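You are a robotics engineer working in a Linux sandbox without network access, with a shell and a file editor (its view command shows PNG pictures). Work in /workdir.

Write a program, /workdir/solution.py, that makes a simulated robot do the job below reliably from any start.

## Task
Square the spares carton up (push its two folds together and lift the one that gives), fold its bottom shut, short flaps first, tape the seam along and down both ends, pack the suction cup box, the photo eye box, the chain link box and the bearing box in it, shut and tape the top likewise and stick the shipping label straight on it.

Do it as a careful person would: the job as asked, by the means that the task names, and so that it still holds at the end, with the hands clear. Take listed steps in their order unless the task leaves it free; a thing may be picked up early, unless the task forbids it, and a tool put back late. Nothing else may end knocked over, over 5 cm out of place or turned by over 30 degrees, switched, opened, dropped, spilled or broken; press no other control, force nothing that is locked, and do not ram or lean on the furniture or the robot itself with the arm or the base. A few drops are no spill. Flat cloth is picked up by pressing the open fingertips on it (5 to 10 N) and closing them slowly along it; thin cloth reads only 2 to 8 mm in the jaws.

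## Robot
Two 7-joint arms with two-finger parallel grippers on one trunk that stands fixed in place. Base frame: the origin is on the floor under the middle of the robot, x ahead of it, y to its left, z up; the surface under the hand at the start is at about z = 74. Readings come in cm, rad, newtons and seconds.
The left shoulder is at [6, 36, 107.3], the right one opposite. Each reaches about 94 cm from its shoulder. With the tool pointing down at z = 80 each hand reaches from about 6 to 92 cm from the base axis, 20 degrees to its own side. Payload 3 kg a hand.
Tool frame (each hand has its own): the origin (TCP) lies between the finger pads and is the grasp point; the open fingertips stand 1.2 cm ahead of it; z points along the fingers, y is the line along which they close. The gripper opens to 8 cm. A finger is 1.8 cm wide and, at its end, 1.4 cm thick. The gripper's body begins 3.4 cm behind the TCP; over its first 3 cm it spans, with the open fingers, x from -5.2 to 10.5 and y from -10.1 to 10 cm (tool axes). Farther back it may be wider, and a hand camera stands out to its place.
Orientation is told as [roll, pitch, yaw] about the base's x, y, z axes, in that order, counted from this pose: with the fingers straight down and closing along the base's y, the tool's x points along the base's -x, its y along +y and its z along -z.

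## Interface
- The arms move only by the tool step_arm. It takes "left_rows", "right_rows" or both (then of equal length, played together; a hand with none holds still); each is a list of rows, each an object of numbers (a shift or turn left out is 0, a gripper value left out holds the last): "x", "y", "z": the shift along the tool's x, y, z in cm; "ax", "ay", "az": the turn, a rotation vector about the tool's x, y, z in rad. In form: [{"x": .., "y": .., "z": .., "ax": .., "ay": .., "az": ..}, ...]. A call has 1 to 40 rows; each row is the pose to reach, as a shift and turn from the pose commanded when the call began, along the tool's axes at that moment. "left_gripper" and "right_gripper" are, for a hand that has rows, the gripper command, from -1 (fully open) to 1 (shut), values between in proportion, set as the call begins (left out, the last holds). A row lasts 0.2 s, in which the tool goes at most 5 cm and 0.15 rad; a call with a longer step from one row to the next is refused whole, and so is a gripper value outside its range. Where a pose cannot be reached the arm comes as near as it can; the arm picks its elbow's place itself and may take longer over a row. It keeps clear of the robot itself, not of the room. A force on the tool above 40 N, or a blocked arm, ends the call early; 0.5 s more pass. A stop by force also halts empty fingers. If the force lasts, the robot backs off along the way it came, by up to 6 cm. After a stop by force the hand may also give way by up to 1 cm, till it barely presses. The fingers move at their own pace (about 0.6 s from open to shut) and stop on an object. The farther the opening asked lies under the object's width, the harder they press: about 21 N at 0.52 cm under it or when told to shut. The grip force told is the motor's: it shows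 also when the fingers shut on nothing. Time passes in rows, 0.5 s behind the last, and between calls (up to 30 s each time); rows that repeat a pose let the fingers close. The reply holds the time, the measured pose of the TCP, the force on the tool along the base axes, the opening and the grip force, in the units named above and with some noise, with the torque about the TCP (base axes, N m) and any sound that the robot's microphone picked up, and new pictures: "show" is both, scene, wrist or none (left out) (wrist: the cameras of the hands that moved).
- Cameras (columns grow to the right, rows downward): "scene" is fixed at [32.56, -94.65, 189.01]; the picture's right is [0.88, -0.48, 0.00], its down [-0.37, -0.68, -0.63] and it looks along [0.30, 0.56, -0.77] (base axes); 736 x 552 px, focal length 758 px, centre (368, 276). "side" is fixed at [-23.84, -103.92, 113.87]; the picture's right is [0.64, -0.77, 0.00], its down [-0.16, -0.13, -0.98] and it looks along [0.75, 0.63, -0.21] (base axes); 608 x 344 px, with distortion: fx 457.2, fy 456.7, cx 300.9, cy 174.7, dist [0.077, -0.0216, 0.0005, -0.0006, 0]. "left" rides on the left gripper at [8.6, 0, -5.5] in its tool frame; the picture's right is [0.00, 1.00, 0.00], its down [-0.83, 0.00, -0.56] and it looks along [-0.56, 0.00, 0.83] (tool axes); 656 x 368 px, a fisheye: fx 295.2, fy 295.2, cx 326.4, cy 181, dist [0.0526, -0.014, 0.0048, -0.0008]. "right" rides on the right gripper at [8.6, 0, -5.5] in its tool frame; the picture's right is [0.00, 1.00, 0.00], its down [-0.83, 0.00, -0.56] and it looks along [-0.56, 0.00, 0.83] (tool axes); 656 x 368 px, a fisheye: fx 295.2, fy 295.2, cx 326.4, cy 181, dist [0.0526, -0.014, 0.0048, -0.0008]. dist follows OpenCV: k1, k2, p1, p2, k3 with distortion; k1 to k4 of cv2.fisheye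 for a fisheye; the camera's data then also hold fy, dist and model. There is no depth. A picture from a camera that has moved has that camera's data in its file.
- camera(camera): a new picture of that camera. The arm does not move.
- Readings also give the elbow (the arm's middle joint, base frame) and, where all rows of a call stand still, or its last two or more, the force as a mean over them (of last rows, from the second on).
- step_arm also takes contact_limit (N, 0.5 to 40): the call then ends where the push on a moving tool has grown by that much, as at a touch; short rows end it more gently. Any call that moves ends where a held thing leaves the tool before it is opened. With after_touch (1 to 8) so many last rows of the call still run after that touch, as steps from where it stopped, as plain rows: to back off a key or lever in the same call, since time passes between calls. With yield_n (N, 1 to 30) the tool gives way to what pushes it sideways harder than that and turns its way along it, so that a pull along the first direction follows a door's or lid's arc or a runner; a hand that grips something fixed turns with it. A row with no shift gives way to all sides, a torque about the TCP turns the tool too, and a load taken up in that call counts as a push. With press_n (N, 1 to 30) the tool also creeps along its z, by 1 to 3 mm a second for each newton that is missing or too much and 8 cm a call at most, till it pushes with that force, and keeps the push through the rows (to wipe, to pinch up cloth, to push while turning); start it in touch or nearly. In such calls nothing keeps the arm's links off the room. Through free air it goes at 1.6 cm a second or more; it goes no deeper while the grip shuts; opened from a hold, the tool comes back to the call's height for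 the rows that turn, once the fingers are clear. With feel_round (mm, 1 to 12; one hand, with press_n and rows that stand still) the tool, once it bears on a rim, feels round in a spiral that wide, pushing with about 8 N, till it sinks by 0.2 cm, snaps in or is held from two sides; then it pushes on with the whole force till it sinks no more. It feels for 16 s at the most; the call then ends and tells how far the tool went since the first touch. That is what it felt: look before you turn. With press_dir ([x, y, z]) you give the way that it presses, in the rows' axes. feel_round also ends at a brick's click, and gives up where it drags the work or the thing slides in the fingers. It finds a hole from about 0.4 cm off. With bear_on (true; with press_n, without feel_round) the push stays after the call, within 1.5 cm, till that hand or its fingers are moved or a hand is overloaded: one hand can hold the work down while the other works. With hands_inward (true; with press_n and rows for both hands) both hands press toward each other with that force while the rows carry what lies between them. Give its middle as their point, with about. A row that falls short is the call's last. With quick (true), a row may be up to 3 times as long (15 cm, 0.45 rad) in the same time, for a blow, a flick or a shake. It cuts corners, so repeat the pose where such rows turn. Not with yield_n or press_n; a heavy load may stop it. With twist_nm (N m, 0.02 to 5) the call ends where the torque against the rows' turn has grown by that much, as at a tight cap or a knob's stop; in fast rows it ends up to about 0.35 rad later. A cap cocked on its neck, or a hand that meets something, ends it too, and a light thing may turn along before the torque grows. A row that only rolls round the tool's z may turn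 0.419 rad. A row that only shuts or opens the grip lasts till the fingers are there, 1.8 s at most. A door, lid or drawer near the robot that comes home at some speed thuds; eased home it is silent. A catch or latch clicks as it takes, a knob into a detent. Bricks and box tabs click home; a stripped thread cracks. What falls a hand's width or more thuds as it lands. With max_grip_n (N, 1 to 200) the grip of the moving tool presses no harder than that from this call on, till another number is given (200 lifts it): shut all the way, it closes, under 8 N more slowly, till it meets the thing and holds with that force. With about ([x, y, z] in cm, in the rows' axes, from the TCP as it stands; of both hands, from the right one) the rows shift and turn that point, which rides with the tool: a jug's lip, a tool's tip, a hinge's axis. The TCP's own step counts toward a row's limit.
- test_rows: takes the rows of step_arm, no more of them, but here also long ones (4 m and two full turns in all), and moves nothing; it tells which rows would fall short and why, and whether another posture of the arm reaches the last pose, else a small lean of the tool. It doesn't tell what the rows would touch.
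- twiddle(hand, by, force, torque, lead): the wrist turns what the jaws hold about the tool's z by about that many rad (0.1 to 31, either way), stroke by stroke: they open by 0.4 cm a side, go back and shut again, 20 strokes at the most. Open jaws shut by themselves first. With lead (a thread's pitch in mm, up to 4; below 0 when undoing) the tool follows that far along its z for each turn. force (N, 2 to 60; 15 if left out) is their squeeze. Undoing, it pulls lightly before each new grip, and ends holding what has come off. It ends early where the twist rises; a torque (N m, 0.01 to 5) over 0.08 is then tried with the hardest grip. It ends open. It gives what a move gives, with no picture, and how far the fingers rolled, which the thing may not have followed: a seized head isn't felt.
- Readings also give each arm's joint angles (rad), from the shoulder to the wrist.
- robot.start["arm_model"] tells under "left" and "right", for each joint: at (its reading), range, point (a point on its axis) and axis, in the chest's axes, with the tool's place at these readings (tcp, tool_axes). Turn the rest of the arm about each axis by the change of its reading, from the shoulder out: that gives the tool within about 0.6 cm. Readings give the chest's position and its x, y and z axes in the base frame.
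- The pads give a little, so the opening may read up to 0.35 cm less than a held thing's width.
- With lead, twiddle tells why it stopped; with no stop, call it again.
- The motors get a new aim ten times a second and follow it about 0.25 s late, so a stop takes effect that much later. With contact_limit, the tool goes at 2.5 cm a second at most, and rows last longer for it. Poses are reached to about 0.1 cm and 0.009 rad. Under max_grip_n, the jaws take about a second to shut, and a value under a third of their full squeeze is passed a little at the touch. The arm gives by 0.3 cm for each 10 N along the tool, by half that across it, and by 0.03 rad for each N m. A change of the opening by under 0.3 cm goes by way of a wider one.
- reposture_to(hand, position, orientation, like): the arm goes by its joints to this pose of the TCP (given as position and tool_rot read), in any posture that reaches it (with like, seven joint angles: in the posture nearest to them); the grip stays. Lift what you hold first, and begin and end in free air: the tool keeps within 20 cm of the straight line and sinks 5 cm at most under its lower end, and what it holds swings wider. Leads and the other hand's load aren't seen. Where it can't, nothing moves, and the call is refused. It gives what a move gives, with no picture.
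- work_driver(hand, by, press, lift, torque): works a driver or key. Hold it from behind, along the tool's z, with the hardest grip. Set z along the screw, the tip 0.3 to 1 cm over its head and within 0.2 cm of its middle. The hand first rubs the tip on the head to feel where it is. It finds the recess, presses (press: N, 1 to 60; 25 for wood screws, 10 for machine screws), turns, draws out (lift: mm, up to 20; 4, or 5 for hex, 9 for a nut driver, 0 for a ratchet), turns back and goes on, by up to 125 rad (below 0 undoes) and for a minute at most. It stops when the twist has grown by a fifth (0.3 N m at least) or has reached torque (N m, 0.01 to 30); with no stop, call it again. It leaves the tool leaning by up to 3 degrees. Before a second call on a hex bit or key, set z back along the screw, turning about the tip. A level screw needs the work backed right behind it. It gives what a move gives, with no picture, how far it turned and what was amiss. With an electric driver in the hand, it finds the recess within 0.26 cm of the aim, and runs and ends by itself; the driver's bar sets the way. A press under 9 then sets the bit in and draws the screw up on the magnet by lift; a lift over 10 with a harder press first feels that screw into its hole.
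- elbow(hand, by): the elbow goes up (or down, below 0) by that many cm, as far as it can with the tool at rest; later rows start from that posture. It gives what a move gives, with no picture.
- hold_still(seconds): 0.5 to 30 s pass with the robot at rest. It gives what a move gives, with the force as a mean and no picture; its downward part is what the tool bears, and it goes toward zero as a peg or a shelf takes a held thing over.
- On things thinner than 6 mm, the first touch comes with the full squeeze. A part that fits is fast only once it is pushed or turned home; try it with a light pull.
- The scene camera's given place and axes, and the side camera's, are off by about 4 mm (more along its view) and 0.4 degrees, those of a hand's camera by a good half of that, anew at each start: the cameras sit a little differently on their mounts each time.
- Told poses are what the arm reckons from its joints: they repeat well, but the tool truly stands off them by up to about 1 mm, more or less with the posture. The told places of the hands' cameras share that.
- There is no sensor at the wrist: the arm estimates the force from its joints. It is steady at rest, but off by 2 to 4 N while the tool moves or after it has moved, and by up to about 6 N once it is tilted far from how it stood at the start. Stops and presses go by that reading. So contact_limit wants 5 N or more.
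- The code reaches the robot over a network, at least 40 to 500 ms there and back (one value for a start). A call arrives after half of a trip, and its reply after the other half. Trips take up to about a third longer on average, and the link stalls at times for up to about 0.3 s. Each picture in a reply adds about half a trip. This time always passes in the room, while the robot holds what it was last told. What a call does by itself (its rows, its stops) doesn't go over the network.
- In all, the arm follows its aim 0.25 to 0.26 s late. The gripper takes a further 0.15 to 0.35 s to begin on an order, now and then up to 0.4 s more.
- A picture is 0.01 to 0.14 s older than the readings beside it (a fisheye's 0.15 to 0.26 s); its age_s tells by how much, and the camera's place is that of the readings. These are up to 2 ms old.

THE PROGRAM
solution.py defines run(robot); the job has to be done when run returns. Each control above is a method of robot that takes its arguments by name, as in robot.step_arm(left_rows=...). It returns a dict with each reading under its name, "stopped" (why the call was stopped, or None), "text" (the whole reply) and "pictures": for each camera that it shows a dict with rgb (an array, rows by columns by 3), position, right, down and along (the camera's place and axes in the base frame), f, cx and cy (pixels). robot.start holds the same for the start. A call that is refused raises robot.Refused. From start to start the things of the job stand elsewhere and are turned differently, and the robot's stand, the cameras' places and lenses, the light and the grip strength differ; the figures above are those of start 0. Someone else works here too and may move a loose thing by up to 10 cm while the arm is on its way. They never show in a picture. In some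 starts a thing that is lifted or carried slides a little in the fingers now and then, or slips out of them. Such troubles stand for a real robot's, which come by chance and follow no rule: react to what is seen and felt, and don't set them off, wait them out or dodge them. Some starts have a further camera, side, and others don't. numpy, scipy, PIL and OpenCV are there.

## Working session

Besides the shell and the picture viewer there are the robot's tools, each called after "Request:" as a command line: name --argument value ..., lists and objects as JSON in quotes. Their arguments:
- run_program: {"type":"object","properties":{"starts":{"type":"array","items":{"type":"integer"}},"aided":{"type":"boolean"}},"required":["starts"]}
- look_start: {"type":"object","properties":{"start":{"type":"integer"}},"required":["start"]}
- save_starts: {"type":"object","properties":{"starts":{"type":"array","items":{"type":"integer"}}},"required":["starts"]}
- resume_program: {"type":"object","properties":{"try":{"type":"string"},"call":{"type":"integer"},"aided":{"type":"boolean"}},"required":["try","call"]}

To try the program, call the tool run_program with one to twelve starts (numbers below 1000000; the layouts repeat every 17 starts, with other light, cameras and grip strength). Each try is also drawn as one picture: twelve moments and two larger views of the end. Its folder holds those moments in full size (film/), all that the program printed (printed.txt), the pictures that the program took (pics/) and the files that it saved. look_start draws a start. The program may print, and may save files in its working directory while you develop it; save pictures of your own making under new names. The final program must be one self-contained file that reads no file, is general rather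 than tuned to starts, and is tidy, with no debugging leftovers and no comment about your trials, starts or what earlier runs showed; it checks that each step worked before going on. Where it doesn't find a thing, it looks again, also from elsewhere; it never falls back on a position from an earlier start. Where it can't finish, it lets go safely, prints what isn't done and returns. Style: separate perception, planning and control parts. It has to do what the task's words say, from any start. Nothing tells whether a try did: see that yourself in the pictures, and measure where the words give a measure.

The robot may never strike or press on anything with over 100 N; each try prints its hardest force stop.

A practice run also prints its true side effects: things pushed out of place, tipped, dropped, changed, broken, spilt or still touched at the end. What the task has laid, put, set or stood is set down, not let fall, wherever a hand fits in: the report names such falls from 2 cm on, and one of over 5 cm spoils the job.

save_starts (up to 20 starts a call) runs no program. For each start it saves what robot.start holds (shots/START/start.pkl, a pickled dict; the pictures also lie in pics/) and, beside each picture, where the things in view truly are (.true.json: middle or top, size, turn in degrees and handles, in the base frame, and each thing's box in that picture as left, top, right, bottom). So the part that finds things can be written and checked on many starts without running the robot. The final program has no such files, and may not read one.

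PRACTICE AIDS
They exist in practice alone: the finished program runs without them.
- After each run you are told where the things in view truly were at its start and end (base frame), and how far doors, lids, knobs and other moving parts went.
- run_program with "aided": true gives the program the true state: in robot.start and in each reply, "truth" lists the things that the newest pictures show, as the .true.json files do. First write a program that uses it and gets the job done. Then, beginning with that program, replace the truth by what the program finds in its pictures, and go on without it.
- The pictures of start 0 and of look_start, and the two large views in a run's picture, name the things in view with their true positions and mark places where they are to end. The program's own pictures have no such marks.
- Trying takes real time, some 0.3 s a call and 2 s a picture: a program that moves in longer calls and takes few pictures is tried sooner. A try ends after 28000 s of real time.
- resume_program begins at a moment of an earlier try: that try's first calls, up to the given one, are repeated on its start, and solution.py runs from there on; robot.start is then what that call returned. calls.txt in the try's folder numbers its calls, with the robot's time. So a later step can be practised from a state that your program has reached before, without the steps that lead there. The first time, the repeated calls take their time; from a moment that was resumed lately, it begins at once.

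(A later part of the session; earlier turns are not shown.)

Request:
run_program --starts '[127,129,138,134,133,137,132,131]'

```text
start 127: the program ran to its end; ended at 1889 s after 949 calls; force stops 0; side effects: none; picture: runs/071_start127/film.png
truly, at the start (base frame, cm): spares carton middle [72.5, -29.5, 74.2], turned -90.0 degrees; suction cup box middle [63.6, -14.7, 75.8], turned 179.0 degrees; spares carton inside top [68.0, -29.5, 81.8], turned -90.0 degrees; photo eye box middle [59.1, 1.8, 75.5], turned -64.0 degrees; chain link box middle [73.4, -11.4, 75.3], turned 48.0 degrees; bearing box middle [74.5, -2.9, 75.7], turned -14.0 degrees; shipping label middle [86.5, -4.0, 81.5], turned -90.0 degrees; spares carton back bottom flap middle [63.6, -44.5, 75.1], turned to 0.0 degrees (shut 90.0, open 0.0); spares carton front bottom flap middle [63.6, -29.5, 74.2], turned to 0.0 degrees (shut 90.0, open 0.0); spares carton right bottom flap middle [64.0, -48.0, 74.4], turned to -0.0 degrees (shut 90.0, open 0.0); spares carton left bottom flap middle [64.0, -26.0, 74.8], turned to 0.0 degrees (shut 90.0, open 0.0); spares carton back wall middle [72.5, -44.5, 75.1], turned to 178.0 degrees (shut 90.0, open 0.0); spares carton right wall middle [72.5, -48.0, 74.4], turned to 2.0 degrees (shut 90.0, open 0.0); label feeder middle [89.1, -4.0, 77.7], turned -90.0 degrees; spares carton left wall middle [72.5, -26.0, 74.8], turned to 2.0 degrees (shut 90.0, open 0.0); spares carton back top flap middle [81.4, -44.5, 75.1], turned to 0.0 degrees (shut 90.0, open 0.0)
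truly, at the end (base frame, cm): spares carton middle [70.9, -33.6, 79.2], turned -80.0 degrees; suction cup box middle [66.4, -34.6, 76.1], turned -170.0 degrees; spares carton inside top [63.4, -35.0, 74.8], turned -80.0 degrees; photo eye box middle [66.2, -34.7, 79.4], turned 10.0 degrees; chain link box middle [58.2, -35.9, 75.6], turned 100.0 degrees; bearing box middle [58.5, -35.8, 78.6], turned 10.0 degrees; shipping label middle [66.7, -34.0, 84.5], turned -170.0 degrees; spares carton right top flap middle [64.6, -42.2, 83.9], turned to 89.9 degrees (shut 90.0, open 0.0); spares carton back top flap middle [59.6, -35.6, 84.3], turned to 90.1 degrees (shut 90.0, open 0.0); spares carton right wall middle [65.3, -46.0, 79.2], turned to 89.8 degrees (shut 90.0, open 0.0); spares carton front top flap middle [67.2, -34.3, 84.3], turned to 90.2 degrees (shut 90.0, open 0.0); spares carton back wall middle [55.8, -36.3, 79.2], turned to 90.2 degrees (shut 90.0, open 0.0); spares carton left top flap middle [62.1, -27.7, 83.9], turned to 89.9 degrees (shut 90.0, open 0.0); spares carton right bottom flap middle [64.6, -42.2, 74.5], turned to 89.7 degrees (shut 90.0, open 0.0); spares carton back bottom flap middle [59.6, -35.6, 74.2], turned to 90.0 degrees (shut 90.0, open 0.0); red tape gun middle [72.4, -72.0, 76.9], turned 14.0 degrees
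truly, parts that move: spares carton back bottom flap turns from 90 (shut) to 0 (open) degrees: 0 at the start, -10.1 to 90.3 on the way, 90 at the end; spares carton front bottom flap turns from 90 (shut) to 0 (open) degrees: 0 at the start, -1.5 to 90.3 on the way, 90 at the end; spares carton right bottom flap turns from 90 (shut) to 0 (open) degrees: -0 at the start, -5.3 to 119.6 on the way, 89.7 at the end; spares carton left bottom flap turns from 90 (shut) to 0 (open) degrees: 0 at the start, -4.1 to 117.6 on the way, 89.7 at the end; spares carton back wall turns from 90 (shut) to 0 (open) degrees: 178 at the start, 45 to 178 on the way, 90.2 at the end; spares carton right wall turns from 90 (shut) to 0 (open) degrees: 2 at the start, 2 to 135 on the way, 89.8 at the end; spares carton left wall turns from 90 (shut) to 0 (open) degrees: 2 at the start, 2 to 135 on the way, 89.8 at the end; spares carton back top flap turns from 90 (shut) to 0 (open) degrees: 0 at the start, -137.3 to 90.3 on the way, 90.1 at the end
Trying again: the right hand does not hold what it should
Trying again: the right hand does not hold what it should

start 129: the program ran to its end; ended at 1890 s after 895 calls; force stops 0; side effects: none; picture: runs/071_start129/film.png
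truly, at the start (base frame, cm): spares carton middle [69.0, -26.5, 74.2], turned -84.0 degrees; suction cup box middle [70.6, -3.1, 75.8], turned -108.0 degrees; spares carton inside top [64.6, -27.0, 81.8], turned -84.0 degrees; photo eye box middle [73.4, 20.1, 75.5], turned -110.0 degrees; chain link box middle [91.0, -12.3, 75.3], turned 51.0 degrees; bearing box middle [58.4, -9.2, 75.7], turned -30.0 degrees; shipping label middle [89.5, 3.2, 81.5], turned -117.0 degrees; spares carton front bottom flap middle [60.2, -27.4, 74.2], turned to 0.0 degrees (shut 90.0, open 0.0); spares carton left bottom flap middle [60.2, -23.9, 74.8], turned to 0.0 degrees (shut 90.0, open 0.0); spares carton back bottom flap middle [61.8, -42.3, 75.1], turned to 0.0 degrees (shut 90.0, open 0.0); spares carton right bottom flap middle [62.5, -45.8, 74.4], turned to -0.0 degrees (shut 90.0, open 0.0); spares carton left wall middle [68.7, -23.0, 74.8], turned to 2.0 degrees (shut 90.0, open 0.0); spares carton back wall middle [70.6, -41.4, 75.1], turned to 178.0 degrees (shut 90.0, open 0.0); spares carton right wall middle [71.0, -44.9, 74.4], turned to 2.0 degrees (shut 90.0, open 0.0); label feeder middle [91.9, 2.1, 77.7], turned -117.0 degrees; spares carton left top flap middle [77.1, -22.1, 74.8], turned to 0.0 degrees (shut 90.0, open 0.0)
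truly, at the end (base frame, cm): suction cup box middle [66.0, -34.5, 76.1], turned 10.0 degrees; spares carton inside top [63.1, -35.0, 74.8], turned -80.0 degrees; photo eye box middle [65.9, -34.4, 79.4], turned 9.0 degrees; chain link box middle [57.9, -35.9, 75.6], turned 100.0 degrees; bearing box middle [58.3, -35.8, 78.6], turned 10.0 degrees; shipping label middle [66.4, -34.0, 84.5], turned -170.0 degrees; spares carton right top flap middle [64.3, -42.3, 83.9], turned to 89.9 degrees (shut 90.0, open 0.0); spares carton back top flap middle [59.2, -35.7, 84.3], turned to 90.1 degrees (shut 90.0, open 0.0); spares carton right wall middle [65.0, -46.0, 79.2], turned to 89.9 degrees (shut 90.0, open 0.0); spares carton front top flap middle [66.9, -34.3, 84.3], turned to 90.2 degrees (shut 90.0, open 0.0); spares carton back wall middle [55.5, -36.4, 79.2], turned to 90.1 degrees (shut 90.0, open 0.0); spares carton left top flap middle [61.8, -27.7, 83.9], turned to 89.9 degrees (shut 90.0, open 0.0); spares carton right bottom flap middle [64.3, -42.3, 74.5], turned to 89.7 degrees (shut 90.0, open 0.0); spares carton back bottom flap middle [59.2, -35.7, 74.2], turned to 90.0 degrees (shut 90.0, open 0.0); red tape gun middle [78.3, -65.0, 76.9], turned 7.0 degrees; spares carton front bottom flap middle [66.9, -34.3, 74.2], turned to 90.0 degrees (shut 90.0, open 0.0)
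truly, parts that move: spares carton front bottom flap turns from 90 (shut) to 0 (open) degrees: 0 at the start, -0.8 to 90.3 on the way, 90 at the end; spares carton left bottom flap turns from 90 (shut) to 0 (open) degrees: 0 at the start, -4.9 to 118.5 on the way, 89.7 at the end; spares carton back bottom flap turns from 90 (shut) to 0 (open) degrees: 0 at the start, -9.8 to 90.3 on the way, 90 at the end; spares carton right bottom flap turns from 90 (shut) to 0 (open) degrees: -0 at the start, -4.4 to 122.5 on the way, 89.7 at the end; spares carton left wall turns from 90 (shut) to 0 (open) degrees: 2 at the start, 2 to 135 on the way, 89.9 at the end; spares carton back wall turns from 90 (shut) to 0 (open) degrees: 178 at the start, 45 to 178 on the way, 90.1 at the end; spares carton right wall turns from 90 (shut) to 0 (open) degrees: 2 at the start, 2 to 135 on the way, 89.9 at the end; spares carton left top flap turns from 90 (shut) to 0 (open) degrees: 0 at the start, -5.1 to 114.9 on the way, 89.9 at the end
Trying again: the left hand does not hold what it should

start 138: the program ran to its end; ended at 1749 s after 860 calls; force stops 0; side effects: none; picture: runs/071_start138/film.png
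truly, at the start (base frame, cm): spares carton middle [73.5, -22.5, 74.2], turned -78.0 degrees; suction cup box middle [62.0, -3.5, 75.8], turned -5.0 degrees; spares carton inside top [69.1, -23.4, 81.8], turned -78.0 degrees; photo eye box middle [69.1, 6.0, 75.5], turned -162.0 degrees; chain link box middle [78.8, -4.2, 75.3], turned -15.0 degrees; bearing box middle [83.1, 5.0, 75.7], turned -12.0 degrees; shipping label middle [90.8, -9.4, 81.5], turned -88.0 degrees; spares carton front bottom flap middle [64.8, -24.4, 74.2], turned to 0.0 degrees (shut 90.0, open 0.0); spares carton left bottom flap middle [64.5, -20.8, 74.8], turned to 0.0 degrees (shut 90.0, open 0.0); spares carton back bottom flap middle [67.9, -39.0, 75.1], turned to 0.0 degrees (shut 90.0, open 0.0); spares carton right bottom flap middle [69.0, -42.4, 74.4], turned to -0.0 degrees (shut 90.0, open 0.0); spares carton left wall middle [72.8, -19.1, 74.8], turned to 2.0 degrees (shut 90.0, open 0.0); spares carton back wall middle [76.6, -37.2, 75.1], turned to 178.0 degrees (shut 90.0, open 0.0); spares carton right wall middle [77.3, -40.6, 74.4], turned to 2.0 degrees (shut 90.0, open 0.0); spares carton left top flap middle [81.1, -17.3, 74.8], turned to 0.0 degrees (shut 90.0, open 0.0)
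truly, at the end (base frame, cm): spares carton middle [67.7, -25.6, 79.2], turned -80.0 degrees; suction cup box middle [63.3, -26.4, 76.1], turned 10.0 degrees; spares carton inside top [60.1, -26.9, 74.8], turned -80.0 degrees; photo eye box middle [63.0, -26.3, 79.4], turned -170.0 degrees; chain link box middle [55.0, -27.7, 75.6], turned 100.0 degrees; bearing box middle [55.4, -27.7, 78.6], turned 10.0 degrees; shipping label middle [63.6, -26.5, 84.5], turned 9.0 degrees; spares carton right top flap middle [61.4, -34.2, 83.9], turned to 89.9 degrees (shut 90.0, open 0.0); spares carton right wall middle [62.0, -37.9, 79.2], turned to 89.9 degrees (shut 90.0, open 0.0); spares carton back top flap middle [56.3, -27.6, 84.3], turned to 90.1 degrees (shut 90.0, open 0.0); spares carton front top flap middle [63.9, -26.2, 84.3], turned to 90.2 degrees (shut 90.0, open 0.0); spares carton back wall middle [52.5, -28.2, 79.2], turned to 90.1 degrees (shut 90.0, open 0.0); spares carton right bottom flap middle [61.4, -34.2, 74.5], turned to 89.7 degrees (shut 90.0, open 0.0); red tape gun middle [77.6, -65.7, 76.9], turned 15.0 degrees; spares carton left top flap middle [58.8, -19.6, 83.9], turned to 89.9 degrees (shut 90.0, open 0.0)
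truly, parts that move: spares carton front bottom flap turns from 90 (shut) to 0 (open) degrees: 0 at the start, -0.9 to 90.3 on the way, 90 at the end; spares carton left bottom flap turns from 90 (shut) to 0 (open) degrees: 0 at the start, -4.6 to 118.5 on the way, 89.7 at the end; spares carton back bottom flap turns from 90 (shut) to 0 (open) degrees: 0 at the start, -10 to 90.5 on the way, 90 at the end; spares carton right bottom flap turns from 90 (shut) to 0 (open) degrees: -0 at the start, -4.9 to 123.7 on the way, 89.7 at the end; spares carton left wall turns from 90 (shut) to 0 (open) degrees: 2 at the start, 2 to 135 on the way, 89.9 at the end; spares carton back wall turns from 90 (shut) to 0 (open) degrees: 178 at the start, 45 to 178 on the way, 90.1 at the end; spares carton right wall turns from 90 (shut) to 0 (open) degrees: 2 at the start, 2 to 135 on the way, 89.9 at the end; spares carton left top flap turns from 90 (shut) to 0 (open) degrees: 0 at the start, -5 to 115.3 on the way, 89.9 at the end

start 134: the program ran to its end; ended at 1909 s after 990 calls; force stops 0; side effects: none; picture: runs/071_start134/film.png
truly, at the start (base frame, cm): spares carton middle [72.5, -34.5, 74.2], turned -90.0 degrees; suction cup box middle [61.5, -14.0, 75.8], turned -87.0 degrees; spares carton inside top [68.0, -34.5, 81.8], turned -90.0 degrees; photo eye box middle [77.0, -3.1, 75.5], turned 131.0 degrees; chain link box middle [90.2, -25.6, 75.3], turned -20.0 degrees; bearing box middle [76.6, -16.6, 75.7], turned 97.0 degrees; shipping label middle [86.5, -9.0, 81.5], turned -90.0 degrees; spares carton back bottom flap middle [63.6, -49.5, 75.1], turned to 0.0 degrees (shut 90.0, open 0.0); spares carton front bottom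 flap middle [63.6, -34.5, 74.2], turned to 0.0 degrees (shut 90.0, open 0.0); spares carton left bottom flap middle [64.0, -31.0, 74.8], turned to 0.0 degrees (shut 90.0, open 0.0); spares carton back wall middle [72.5, -49.5, 75.1], turned to 178.0 degrees (shut 90.0, open 0.0); spares carton left wall middle [72.5, -31.0, 74.8], turned to 2.0 degrees (shut 90.0, open 0.0); spares carton back top flap middle [81.4, -49.5, 75.1], turned to 0.0 degrees (shut 90.0, open 0.0); spares carton front top flap middle [81.4, -34.5, 74.2], turned to 0.0 degrees (shut 90.0, open 0.0); spares carton left top flap middle [81.0, -31.0, 74.8], turned to 0.0 degrees (shut 90.0, open 0.0)
truly, at the end (base frame, cm): spares carton middle [70.9, -33.6, 79.2], turned -80.0 degrees; suction cup box middle [66.4, -34.3, 76.1], turned 10.0 degrees; spares carton inside top [63.3, -35.0, 74.8], turned -80.0 degrees; photo eye box middle [66.1, -34.5, 79.4], turned -170.0 degrees; chain link box middle [58.4, -35.9, 75.6], turned 101.0 degrees; bearing box middle [58.6, -35.8, 78.6], turned -169.0 degrees; shipping label middle [66.7, -33.8, 84.5], turned -170.0 degrees; spares carton right top flap middle [64.6, -42.3, 83.9], turned to 89.9 degrees (shut 90.0, open 0.0); spares carton back top flap middle [59.5, -35.7, 84.3], turned to 90.2 degrees (shut 90.0, open 0.0); spares carton right wall middle [65.3, -46.0, 79.2], turned to 89.9 degrees (shut 90.0, open 0.0); spares carton front top flap middle [67.1, -34.3, 84.3], turned to 90.3 degrees (shut 90.0, open 0.0); spares carton back wall middle [55.8, -36.4, 79.2], turned to 90.1 degrees (shut 90.0, open 0.0); spares carton left top flap middle [62.0, -27.8, 83.9], turned to 89.9 degrees (shut 90.0, open 0.0); spares carton back bottom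 flap middle [59.5, -35.7, 74.2], turned to 90.0 degrees (shut 90.0, open 0.0); spares carton front bottom flap middle [67.1, -34.3, 74.2], turned to 90.0 degrees (shut 90.0, open 0.0); red tape gun middle [75.6, -75.2, 76.9], turned 11.0 degrees
truly, parts that move: spares carton back bottom flap turns from 90 (shut) to 0 (open) degrees: 0 at the start, -10 to 90.3 on the way, 90 at the end; spares carton front bottom flap turns from 90 (shut) to 0 (open) degrees: 0 at the start, -1.5 to 90.3 on the way, 90 at the end; spares carton left bottom flap turns from 90 (shut) to 0 (open) degrees: 0 at the start, -5.4 to 116.7 on the way, 89.7 at the end; spares carton back wall turns from 90 (shut) to 0 (open) degrees: 178 at the start, 45 to 178 on the way, 90.1 at the end; spares carton left wall turns from 90 (shut) to 0 (open) degrees: 2 at the start, 2 to 135 on the way, 89.9 at the end; spares carton back top flap turns from 90 (shut) to 0 (open) degrees: 0 at the start, -136.4 to 90.3 on the way, 90.2 at the end; spares carton front top flap turns from 90 (shut) to 0 (open) degrees: 0 at the start, -1.9 to 90.3 on the way, 90.3 at the end; spares carton left top flap turns from 90 (shut) to 0 (open) degrees: 0 at the start, -4.9 to 114.4 on the way, 89.9 at the end
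Trying again: the left hand does not hold what it should

start 133: the program ran to its end; ended at 1695 s after 844 calls; force stops 0; side effects: none; picture: runs/071_start133/film.png
truly, at the start (base frame, cm): spares carton middle [69.1, -33.9, 74.2], turned -76.0 degrees; suction cup box middle [72.3, 6.8, 75.8], turned 14.0 degrees; spares carton inside top [64.8, -35.0, 81.8], turned -76.0 degrees; photo eye box middle [66.6, -3.7, 75.5], turned -66.0 degrees; chain link box middle [65.8, 14.9, 75.3], turned 3.0 degrees; bearing box middle [68.0, -14.0, 75.7], turned -126.0 degrees; shipping label middle [77.9, -5.8, 81.5], turned -94.0 degrees; spares carton left bottom flap middle [60.0, -32.6, 74.8], turned to 0.0 degrees (shut 90.0, open 0.0); spares carton front bottom flap middle [60.5, -36.1, 74.2], turned to 0.0 degrees (shut 90.0, open 0.0); spares carton left wall middle [68.2, -30.5, 74.8], turned to 2.0 degrees (shut 90.0, open 0.0); spares carton back bottom flap middle [64.2, -50.6, 75.1], turned to 0.0 degrees (shut 90.0, open 0.0); spares carton right bottom flap middle [65.5, -53.9, 74.4], turned to -0.0 degrees (shut 90.0, open 0.0); spares carton back wall middle [72.8, -48.4, 75.1], turned to 178.0 degrees (shut 90.0, open 0.0); spares carton left top flap middle [76.4, -28.4, 74.8], turned to 0.0 degrees (shut 90.0, open 0.0); spares carton front top flap middle [77.7, -31.7, 74.2], turned to 0.0 degrees (shut 90.0, open 0.0); spares carton right wall middle [73.7, -51.8, 74.4], turned to 2.0 degrees (shut 90.0, open 0.0)
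truly, at the end (base frame, cm): spares carton middle [70.8, -33.6, 79.2], turned -80.0 degrees; suction cup box middle [66.4, -34.4, 76.1], turned 10.0 degrees; spares carton inside top [63.3, -34.9, 74.8], turned -80.0 degrees; photo eye box middle [66.0, -34.4, 79.4], turned 9.0 degrees; chain link box middle [58.4, -35.8, 75.6], turned 100.0 degrees; bearing box middle [58.7, -35.7, 78.6], turned -80.0 degrees; shipping label middle [66.6, -33.9, 84.5], turned -171.0 degrees; spares carton right top flap middle [64.5, -42.2, 83.9], turned to 89.9 degrees (shut 90.0, open 0.0); spares carton back top flap middle [59.5, -35.6, 84.3], turned to 90.2 degrees (shut 90.0, open 0.0); spares carton right wall middle [65.1, -46.0, 79.2], turned to 89.8 degrees (shut 90.0, open 0.0); spares carton front top flap middle [67.1, -34.3, 84.3], turned to 90.2 degrees (shut 90.0, open 0.0); spares carton back wall middle [55.7, -36.2, 79.2], turned to 90.2 degrees (shut 90.0, open 0.0); spares carton left top flap middle [62.0, -27.7, 83.9], turned to 89.9 degrees (shut 90.0, open 0.0); spares carton right bottom flap middle [64.5, -42.2, 74.5], turned to 89.7 degrees (shut 90.0, open 0.0); spares carton back bottom flap middle [59.5, -35.6, 74.2], turned to 90.0 degrees (shut 90.0, open 0.0); spares carton front bottom flap middle [67.1, -34.3, 74.2], turned to 90.0 degrees (shut 90.0, open 0.0)
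truly, parts that move: spares carton left bottom flap turns from 90 (shut) to 0 (open) degrees: 0 at the start, -4.1 to 118.6 on the way, 89.7 at the end; spares carton front bottom flap turns from 90 (shut) to 0 (open) degrees: 0 at the start, -1.4 to 90.3 on the way, 90 at the end; spares carton left wall turns from 90 (shut) to 0 (open) degrees: 2 at the start, 2 to 135 on the way, 89.8 at the end; spares carton back bottom flap turns from 90 (shut) to 0 (open) degrees: 0 at the start, -10 to 90.3 on the way, 90 at the end; spares carton right bottom flap turns from 90 (shut) to 0 (open) degrees: -0 at the start, -5.3 to 119.9 on the way, 89.7 at the end; spares carton back wall turns from 90 (shut) to 0 (open) degrees: 178 at the start, 45 to 178 on the way, 90.2 at the end; spares carton left top flap turns from 90 (shut) to 0 (open) degrees: 0 at the start, -5.1 to 115.7 on the way, 89.9 at the end; spares carton front top flap turns from 90 (shut) to 0 (open) degrees: 0 at the start, -1.2 to 90.3 on the way, 90.2 at the end

start 137: the program ran to its end; ended at 1683 s after 861 calls; force stops 0; side effects: none; picture: runs/071_start137/film.png
truly, at the start (base frame, cm): spares carton middle [67.5, -17.2, 74.2], turned -92.0 degrees; suction cup box middle [62.2, 8.7, 75.8], turned 61.0 degrees; spares carton inside top [63.1, -17.1, 81.8], turned -92.0 degrees; photo eye box middle [61.5, 30.3, 75.5], turned 2.0 degrees; chain link box middle [71.8, 13.5, 75.3], turned -84.0 degrees; bearing box middle [72.2, 24.8, 75.7], turned -92.0 degrees; shipping label middle [85.3, 0.4, 81.5], turned -98.0 degrees; spares carton back bottom flap middle [58.1, -31.9, 75.1], turned to 0.0 degrees (shut 90.0, open 0.0); spares carton right bottom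 flap middle [58.4, -35.4, 74.4], turned to -0.0 degrees (shut 90.0, open 0.0); spares carton front bottom flap middle [58.6, -16.9, 74.2], turned to 0.0 degrees (shut 90.0, open 0.0); spares carton left bottom flap middle [59.1, -13.4, 74.8], turned to 0.0 degrees (shut 90.0, open 0.0); spares carton back wall middle [67.0, -32.2, 75.1], turned to 178.0 degrees (shut 90.0, open 0.0); spares carton right wall middle [66.8, -35.7, 74.4], turned to 2.0 degrees (shut 90.0, open 0.0); spares carton left wall middle [67.6, -13.7, 74.8], turned to 2.0 degrees (shut 90.0, open 0.0); spares carton back top flap middle [75.8, -32.5, 75.1], turned to 0.0 degrees (shut 90.0, open 0.0); spares carton right top flap middle [75.3, -36.0, 74.4], turned to -0.0 degrees (shut 90.0, open 0.0)
truly, at the end (base frame, cm): spares carton middle [71.1, -33.5, 79.2], turned -80.0 degrees; suction cup box middle [66.7, -34.2, 76.1], turned 10.0 degrees; spares carton inside top [63.6, -34.8, 74.8], turned -80.0 degrees; photo eye box middle [66.4, -34.4, 79.4], turned 11.0 degrees; chain link box middle [58.4, -35.7, 75.6], turned -80.0 degrees; bearing box middle [58.7, -35.6, 78.6], turned 10.0 degrees; shipping label middle [66.8, -33.9, 84.5], turned -171.0 degrees; spares carton right top flap middle [64.8, -42.1, 83.9], turned to 89.9 degrees (shut 90.0, open 0.0); spares carton back top flap middle [59.8, -35.5, 84.3], turned to 90.1 degrees (shut 90.0, open 0.0); spares carton right wall middle [65.5, -45.8, 79.2], turned to 89.8 degrees (shut 90.0, open 0.0); spares carton front top flap middle [67.4, -34.1, 84.3], turned to 90.2 degrees (shut 90.0, open 0.0); spares carton back wall middle [56.0, -36.1, 79.2], turned to 90.2 degrees (shut 90.0, open 0.0); spares carton left top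 flap middle [62.3, -27.6, 83.9], turned to 89.9 degrees (shut 90.0, open 0.0); spares carton right bottom flap middle [64.8, -42.1, 74.5], turned to 89.7 degrees (shut 90.0, open 0.0); spares carton back bottom flap middle [59.8, -35.5, 74.2], turned to 90.0 degrees (shut 90.0, open 0.0); red tape gun middle [76.9, -52.3, 76.9], turned 21.0 degrees
truly, parts that move: spares carton back bottom flap turns from 90 (shut) to 0 (open) degrees: 0 at the start, -9.4 to 90.3 on the way, 90 at the end; spares carton right bottom flap turns from 90 (shut) to 0 (open) degrees: -0 at the start, -5.4 to 122.4 on the way, 89.7 at the end; spares carton front bottom flap turns from 90 (shut) to 0 (open) degrees: 0 at the start, -1.4 to 90.3 on the way, 90 at the end; spares carton left bottom flap turns from 90 (shut) to 0 (open) degrees: 0 at the start, -4.6 to 119.9 on the way, 89.7 at the end; spares carton back wall turns from 90 (shut) to 0 (open) degrees: 178 at the start, 45 to 178 on the way, 90.2 at the end; spares carton right wall turns from 90 (shut) to 0 (open) degrees: 2 at the start, 2 to 135 on the way, 89.8 at the end; spares carton left wall turns from 90 (shut) to 0 (open) degrees: 2 at the start, 2 to 135 on the way, 89.8 at the end; spares carton back top flap turns from 90 (shut) to 0 (open) degrees: 0 at the start, -136.9 to 90.3 on the way, 90.1 at the end
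Trying again: stopped in row 2 (left hand): the force on the tool changed by as much as was asked; the commanded pose now lies on the row's line, as far along as the tool got

start 132: the program ran to its end; ended at 1886 s after 839 calls; force stops 0; side effects: none; picture: runs/071_start132/film.png
truly, at the start (base frame, cm): spares carton middle [75.5, -31.9, 74.2], turned -86.0 degrees; suction cup box middle [75.0, -8.4, 75.8], turned 171.0 degrees; spares carton inside top [71.0, -32.2, 81.8], turned -86.0 degrees; photo eye box middle [72.3, 12.6, 75.5], turned -175.0 degrees; chain link box middle [65.0, 3.4, 75.3], turned 175.0 degrees; bearing box middle [65.3, -7.4, 75.7], turned 134.0 degrees; shipping label middle [87.2, 1.8, 81.5], turned -77.0 degrees; spares carton front bottom flap middle [66.6, -32.5, 74.2], turned to 0.0 degrees (shut 90.0, open 0.0); spares carton left bottom flap middle [66.8, -29.0, 74.8], turned to 0.0 degrees (shut 90.0, open 0.0); spares carton back bottom flap middle [67.6, -47.5, 75.1], turned to 0.0 degrees (shut 90.0, open 0.0); spares carton right bottom flap middle [68.2, -50.9, 74.4], turned to -0.0 degrees (shut 90.0, open 0.0); spares carton left wall middle [75.2, -28.4, 74.8], turned to 2.0 degrees (shut 90.0, open 0.0); spares carton back wall middle [76.4, -46.9, 75.1], turned to 178.0 degrees (shut 90.0, open 0.0); spares carton right wall middle [76.7, -50.4, 74.4], turned to 2.0 degrees (shut 90.0, open 0.0); spares carton left top flap middle [83.7, -27.9, 74.8], turned to 0.0 degrees (shut 90.0, open 0.0); spares carton front top flap middle [84.3, -31.4, 74.2], turned to 0.0 degrees (shut 90.0, open 0.0)
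truly, at the end (base frame, cm): spares carton middle [71.0, -33.5, 79.2], turned -80.0 degrees; suction cup box middle [66.6, -34.2, 76.1], turned -170.0 degrees; spares carton inside top [63.5, -34.9, 74.8], turned -80.0 degrees; photo eye box middle [66.3, -34.3, 79.4], turned -170.0 degrees; chain link box middle [58.3, -35.8, 75.6], turned -80.0 degrees; bearing box middle [58.6, -35.8, 78.6], turned -170.0 degrees; shipping label middle [66.7, -33.8, 84.5], turned -170.0 degrees; spares carton right top flap middle [64.8, -42.2, 83.9], turned to 89.9 degrees (shut 90.0, open 0.0); spares carton back top flap middle [59.6, -35.6, 84.3], turned to 90.1 degrees (shut 90.0, open 0.0); spares carton right wall middle [65.4, -45.9, 79.2], turned to 89.9 degrees (shut 90.0, open 0.0); spares carton front top flap middle [67.3, -34.2, 84.3], turned to 90.2 degrees (shut 90.0, open 0.0); spares carton back wall middle [55.9, -36.3, 79.2], turned to 90.1 degrees (shut 90.0, open 0.0); spares carton left top flap middle [62.1, -27.7, 83.9], turned to 89.9 degrees (shut 90.0, open 0.0); spares carton right bottom flap middle [64.8, -42.2, 74.5], turned to 89.7 degrees (shut 90.0, open 0.0); spares carton back bottom flap middle [59.6, -35.6, 74.2], turned to 90.0 degrees (shut 90.0, open 0.0); red tape gun middle [79.2, -64.1, 76.9], turned 10.0 degrees
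truly, parts that move: spares carton front bottom flap turns from 90 (shut) to 0 (open) degrees: 0 at the start, -1.5 to 90.3 on the way, 90 at the end; spares carton left bottom flap turns from 90 (shut) to 0 (open) degrees: 0 at the start, -4.8 to 119.1 on the way, 89.7 at the end; spares carton back bottom flap turns from 90 (shut) to 0 (open) degrees: 0 at the start, -10 to 90.3 on the way, 90 at the end; spares carton right bottom flap turns from 90 (shut) to 0 (open) degrees: -0 at the start, -5.4 to 120.7 on the way, 89.7 at the end; spares carton left wall turns from 90 (shut) to 0 (open) degrees: 2 at the start, 2 to 135 on the way, 89.9 at the end; spares carton back wall turns from 90 (shut) to 0 (open) degrees: 178 at the start, 45 to 178 on the way, 90.1 at the end; spares carton right wall turns from 90 (shut) to 0 (open) degrees: 2 at the start, 2 to 135 on the way, 89.9 at the end; spares carton left top flap turns from 90 (shut) to 0 (open) degrees: 0 at the start, -5.4 to 115.8 on the way, 89.9 at the end

start 131: the program ran to its end; ended at 1819 s after 835 calls; force stops 0; side effects: none; picture: runs/071_start131/film.png
truly, at the start (base frame, cm): spares carton middle [69.3, -21.0, 74.2], turned -80.0 degrees; suction cup box middle [65.7, -3.1, 75.8], turned -90.0 degrees; spares carton inside top [64.9, -21.7, 81.8], turned -80.0 degrees; photo eye box middle [78.6, 3.0, 75.5], turned -105.0 degrees; chain link box middle [69.3, 21.4, 75.3], turned 32.0 degrees; bearing box middle [69.9, 12.5, 75.7], turned -33.0 degrees; shipping label middle [88.7, 11.7, 81.5], turned -107.0 degrees; spares carton front bottom flap middle [60.6, -22.5, 74.2], turned to 0.0 degrees (shut 90.0, open 0.0); spares carton back bottom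 flap middle [63.1, -37.2, 75.1], turned to 0.0 degrees (shut 90.0, open 0.0); spares carton left bottom flap middle [60.4, -18.9, 74.8], turned to 0.0 degrees (shut 90.0, open 0.0); spares carton right bottom flap middle [64.0, -40.6, 74.4], turned to -0.0 degrees (shut 90.0, open 0.0); label feeder middle [91.2, 10.9, 77.7], turned -107.0 degrees; spares carton back wall middle [71.8, -35.8, 75.1], turned to 178.0 degrees (shut 90.0, open 0.0); spares carton left wall middle [68.8, -17.5, 74.8], turned to 2.0 degrees (shut 90.0, open 0.0); spares carton right wall middle [72.4, -39.3, 74.4], turned to 2.0 degrees (shut 90.0, open 0.0); spares carton left top flap middle [77.1, -16.1, 74.8], turned to 0.0 degrees (shut 90.0, open 0.0)
truly, at the end (base frame, cm): spares carton middle [73.9, -29.6, 79.2], turned -80.0 degrees; suction cup box middle [69.4, -30.4, 76.1], turned 11.0 degrees; spares carton inside top [66.4, -31.0, 74.8], turned -80.0 degrees; photo eye box middle [69.1, -30.4, 79.4], turned -169.0 degrees; chain link box middle [61.3, -31.9, 75.6], turned 100.0 degrees; bearing box middle [61.6, -31.7, 78.6], turned -81.0 degrees; shipping label middle [69.8, -30.0, 84.5], turned -169.0 degrees; spares carton right top flap middle [67.6, -38.2, 83.9], turned to 89.9 degrees (shut 90.0, open 0.0); spares carton back top flap middle [62.6, -31.7, 84.3], turned to 90.2 degrees (shut 90.0, open 0.0); spares carton right wall middle [68.3, -42.0, 79.2], turned to 89.8 degrees (shut 90.0, open 0.0); spares carton back wall middle [58.8, -32.3, 79.2], turned to 90.2 degrees (shut 90.0, open 0.0); spares carton front top flap middle [70.2, -30.3, 84.3], turned to 90.2 degrees (shut 90.0, open 0.0); spares carton left top flap middle [65.1, -23.7, 83.9], turned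 to 89.9 degrees (shut 90.0, open 0.0); spares carton back bottom flap middle [62.6, -31.7, 74.2], turned to 90.0 degrees (shut 90.0, open 0.0)
truly, parts that move: spares carton front bottom flap turns from 90 (shut) to 0 (open) degrees: 0 at the start, -1.2 to 90.3 on the way, 90 at the end; spares carton back bottom flap turns from 90 (shut) to 0 (open) degrees: 0 at the start, -9.8 to 90.3 on the way, 90 at the end; spares carton left bottom flap turns from 90 (shut) to 0 (open) degrees: 0 at the start, -4.9 to 117.4 on the way, 89.7 at the end; spares carton right bottom flap turns from 90 (shut) to 0 (open) degrees: -0 at the start, -5.4 to 121.8 on the way, 89.7 at the end; spares carton back wall turns from 90 (shut) to 0 (open) degrees: 178 at the start, 45 to 178 on the way, 90.2 at the end; spares carton left wall turns from 90 (shut) to 0 (open) degrees: 2 at the start, 2 to 135 on the way, 89.8 at the end; spares carton right wall turns from 90 (shut) to 0 (open) degrees: 2 at the start, 2 to 135 on the way, 89.8 at the end; spares carton left top flap turns from 90 (shut) to 0 (open) degrees: 0 at the start, -5.1 to 115.3 on the way, 89.9 at the end
```

```bash
cd /workdir && cat dev/ends.py && python3 dev/ends.py 071
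```

```text
"""ends.py RUN: last hand pictures of the taped, labelled carton for each start of a run"""
import sys,glob,cv2,numpy as np,json,os
rows=[]
for d in sorted(glob.glob(f'/workdir/runs/{sys.argv[1]}_start*')):
    P=sorted(glob.glob(d+'/pics/*.png'),key=lambda f:int(os.path.basename(f).split('_')[0]))
    if len(P)<10: continue
    im=cv2.imread(P[-1])[::-1,::-1][90:340,160:490].copy(); cv2.putText(im,d[-3:],(3,16),0,.6,(0,255,255),2); rows.append(im)
rows+=[rows[0]*0]*(-len(rows)%4)
cv2.imwrite('/workdir/pics/m.png',np.vstack([np.hstack(rows[i:i+4]) for i in range(0,len(rows),4)]))
```

View /workdir/pics/m.png

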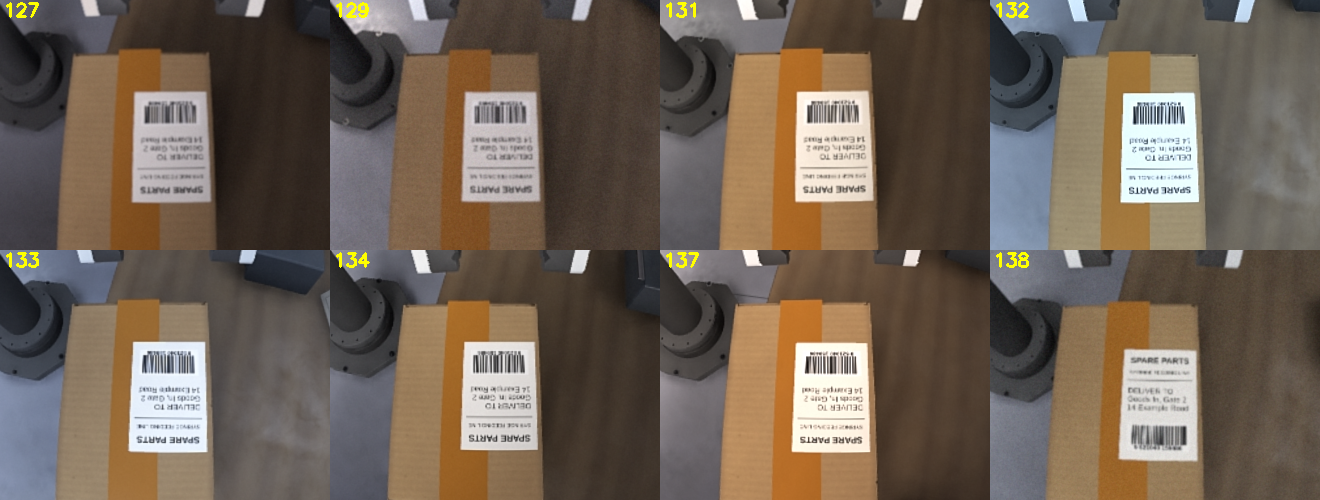

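View /workdir/runs/071_start127/film.png

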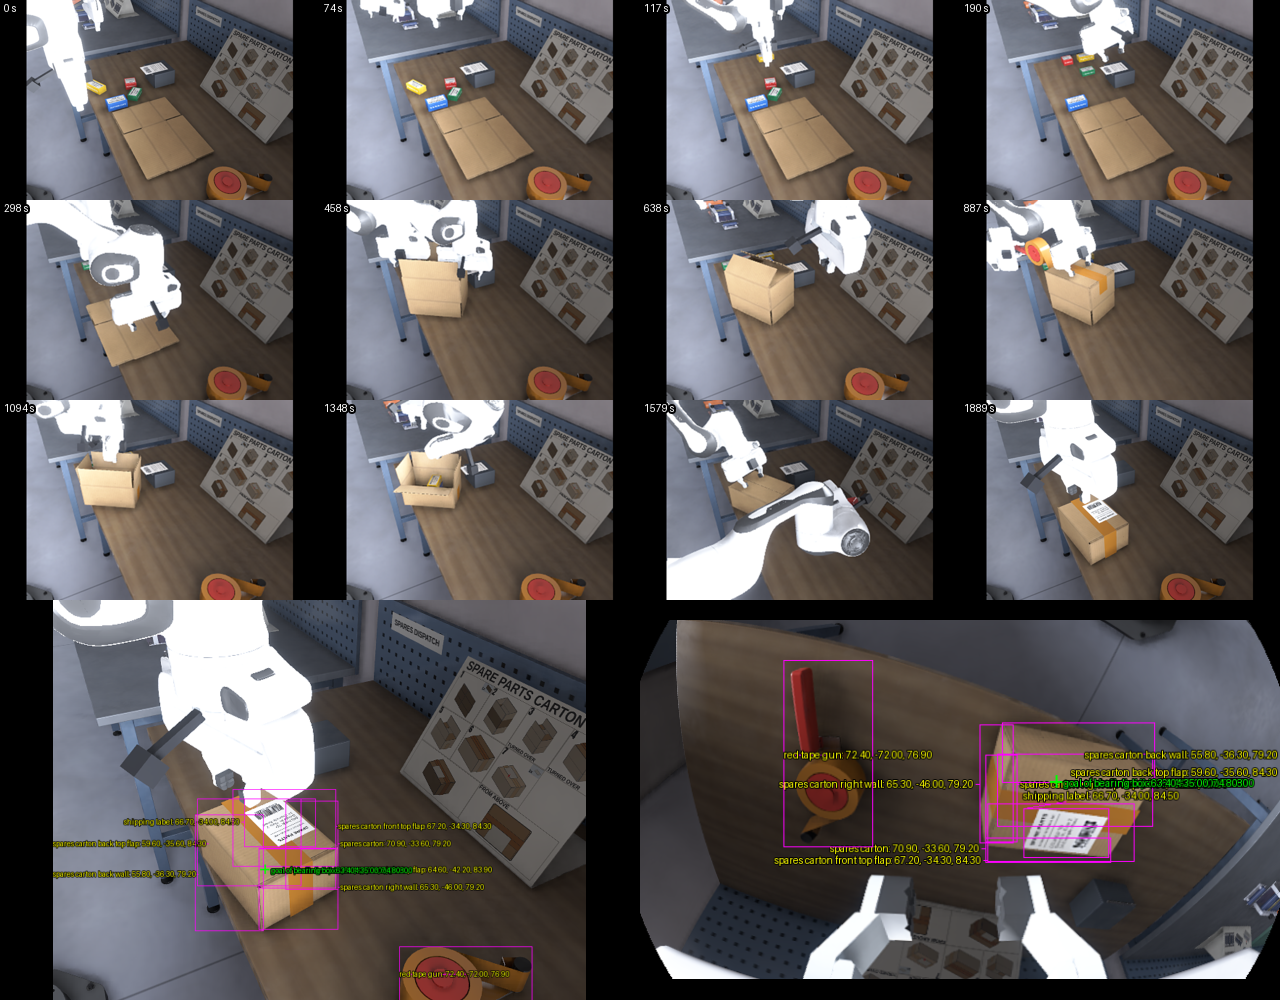

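```bash
cd /workdir && ls runs/071_start127 runs/071_start127/film; for s in 127 137 129 134; do echo == $s; grep -n -i "stop\|thud\|left the\|slip" runs/071_start$s/calls.txt | cut -c1-220 | head -20; done; head -5 runs/071_start127/calls.txt | cut -c1-300
```

```text
runs/071_start127:
calls.txt
film
film.png
pics
printed.txt
solution.py

runs/071_start127/film:
00_0s.png
01_74s.png
02_117s.png
03_190s.png
04_298s.png
05_458s.png
06_638s.png
07_887s.png
08_1094s.png
09_1348s.png
10_1579s.png
11_1889s.png
== 127
== 137
== 129
== 134
1 1.1 s hold_still
2 3.1 s reposture_to
3 4.5 s reposture_to
4 5.6 s hold_still
5 5.8 s camera
```

```bash
cd /workdir && cat dev/runpics.py; for s in 127 137 129 134; do echo == $s; ls runs/071_start$s/pics/*.png | xargs -n1 basename | sort -n | sed 's/_left.png/L/;s/_right.png/R/;s/_scene.png/S/;s/_side.png/D/' | tr '\n' ' '; echo; done
```

```text
exec(open('/workdir/dev/logs.py').read())
import json
def pic(run,name,gap=4.0):
    d=glob.glob(f'/workdir/runs/{run}*')[0]+'/pics/'; f=glob.glob(d+name+'*.json')[0]; j=json.load(open(f)); j['rgb']=cv2.imread(f[:-4]+'png')[...,::-1].copy()
    hand='left' if 'left' in f else 'right'
    return Picture(j,hand,at(),gap,np.array([[0,0,300,1.]]))
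def tool_of(p): return p.told@CAMERA.inverse()
def picnames(run): return sorted((f.split('/')[-1][:-5] for f in glob.glob(glob.glob(f'/workdir/runs/{run}*')[0]+'/pics/*.json')),key=lambda n:int(n.split('_')[0]))
== 127
000L 000R 000S 000D 006L 010L 017L 022R 025R 030R 038R 046L 064L 073L 091L 104R 121R 131L 148L 153L 170L 175R 187L 188R 194L 195R 212L 213R 218R 235L 236R 247L 248R 266L 267R 276L 277R 290L 291R 301L 302R 323L 324R 329L 330R 341L 342R 347R 351R 367L 368R 374R 378R 382R 386R 402L 403R 408R 413R 417R 421R 444L 450L 530L 531R 536R 540R 547L 548R 565L 566R 575L 576R 592L 593R 600L 601R 617L 618R 625L 638R 640L 648L 655L 667R 670L 678L 686L 699R 701L 710L 715L 726R 728L 736L 746L 747R 759L 760R 769L 770R 790L 791R 796L 797R 807L 808R 814R 818R 840L 846L 925L 926R 931R 935R 942L 943R 953L 954R 957L 964L 980R 994R 1012R 
== 137
000L 000R 000S 000D 007L 012L 018L 023R 026R 031R 039R 046L 064L 073R 087L 088R 094L 095R 114L 115R 120R 137L 138R 151L 152R 171L 172R 181L 182R 195L 196R 206L 207R 229L 230R 235L 236R 247L 248R 254R 258R 281L 287L 367L 368R 373R 377R 385L 386R 403L 404R 412L 413R 430L 431R 438L 439R 455L 456R 463L 475R 477L 486L 493L 507R 509L 517L 524L 539L 546R 552L 556L 562R 565R 571L 586L 592L 606R 608L 616L 622L 635R 637L 645L 654L 655R 668L 669R 678L 679R 699L 700R 705L 706R 716L 717R 722R 726R 748L 754L 836L 837R 842R 846R 853L 854R 864L 865R 868L 875L 890R 904R 922R 
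== 129
000L 000R 000S 000D 006L 011L 017L 022R 026R 031R 039R 045L 059L 064L 083L 093L 110L 118R 128R 138R 155R 164L 181L 186R 198L 199R 205L 206R 222L 223R 229R 245L 246R 257L 258R 276L 277R 286L 287R 300L 301R 311L 312R 332L 333R 339L 340R 350L 351R 357R 361R 384L 390L 470L 471R 476R 480R 488L 489R 506L 507R 515L 516R 533L 534R 541L 542R 557L 558R 567L 580R 582L 591L 600L 613R 615L 624L 632L 645R 647L 656L 661L 673R 675L 683L 693L 694R 706L 707R 716L 717R 737L 738R 743L 744R 754L 755R 761R 765R 786L 792L 874L 875R 881R 885R 891L 892R 902L 903R 906L 912L 926R 939R 957R 
== 134
000L 000R 000S 000D 007L 012L 018L 023R 026R 031R 039R 045L 064L 073L 091L 100R 117R 127L 143L 149R 159R 168R 185R 192R 202L 203R 208L 209R 226L 227R 232R 249L 250R 262L 263R 281L 282R 291L 292R 305L 306R 316L 317R 337L 338R 344L 345R 355L 356R 362R 366R 389L 395L 474L 475R 480R 485R 492L 493R 510L 511R 519L 520R 537L 538R 545L 546R 562L 563R 571L 585R 587L 595L 602L 615R 617L 625L 633L 649L 656L 669R 671L 679L 686L 700L 706R 712L 716L 723R 726R 730L 745L 750L 764R 766L 774L 783L 784R 796L 797R 807L 808R 827L 828R 833L 834R 845L 846R 851R 855R 878L 884L 966L 967R 973R 977R 983L 984R 994L 995R 998L 1005L 1021R 1034R 1052R 
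```

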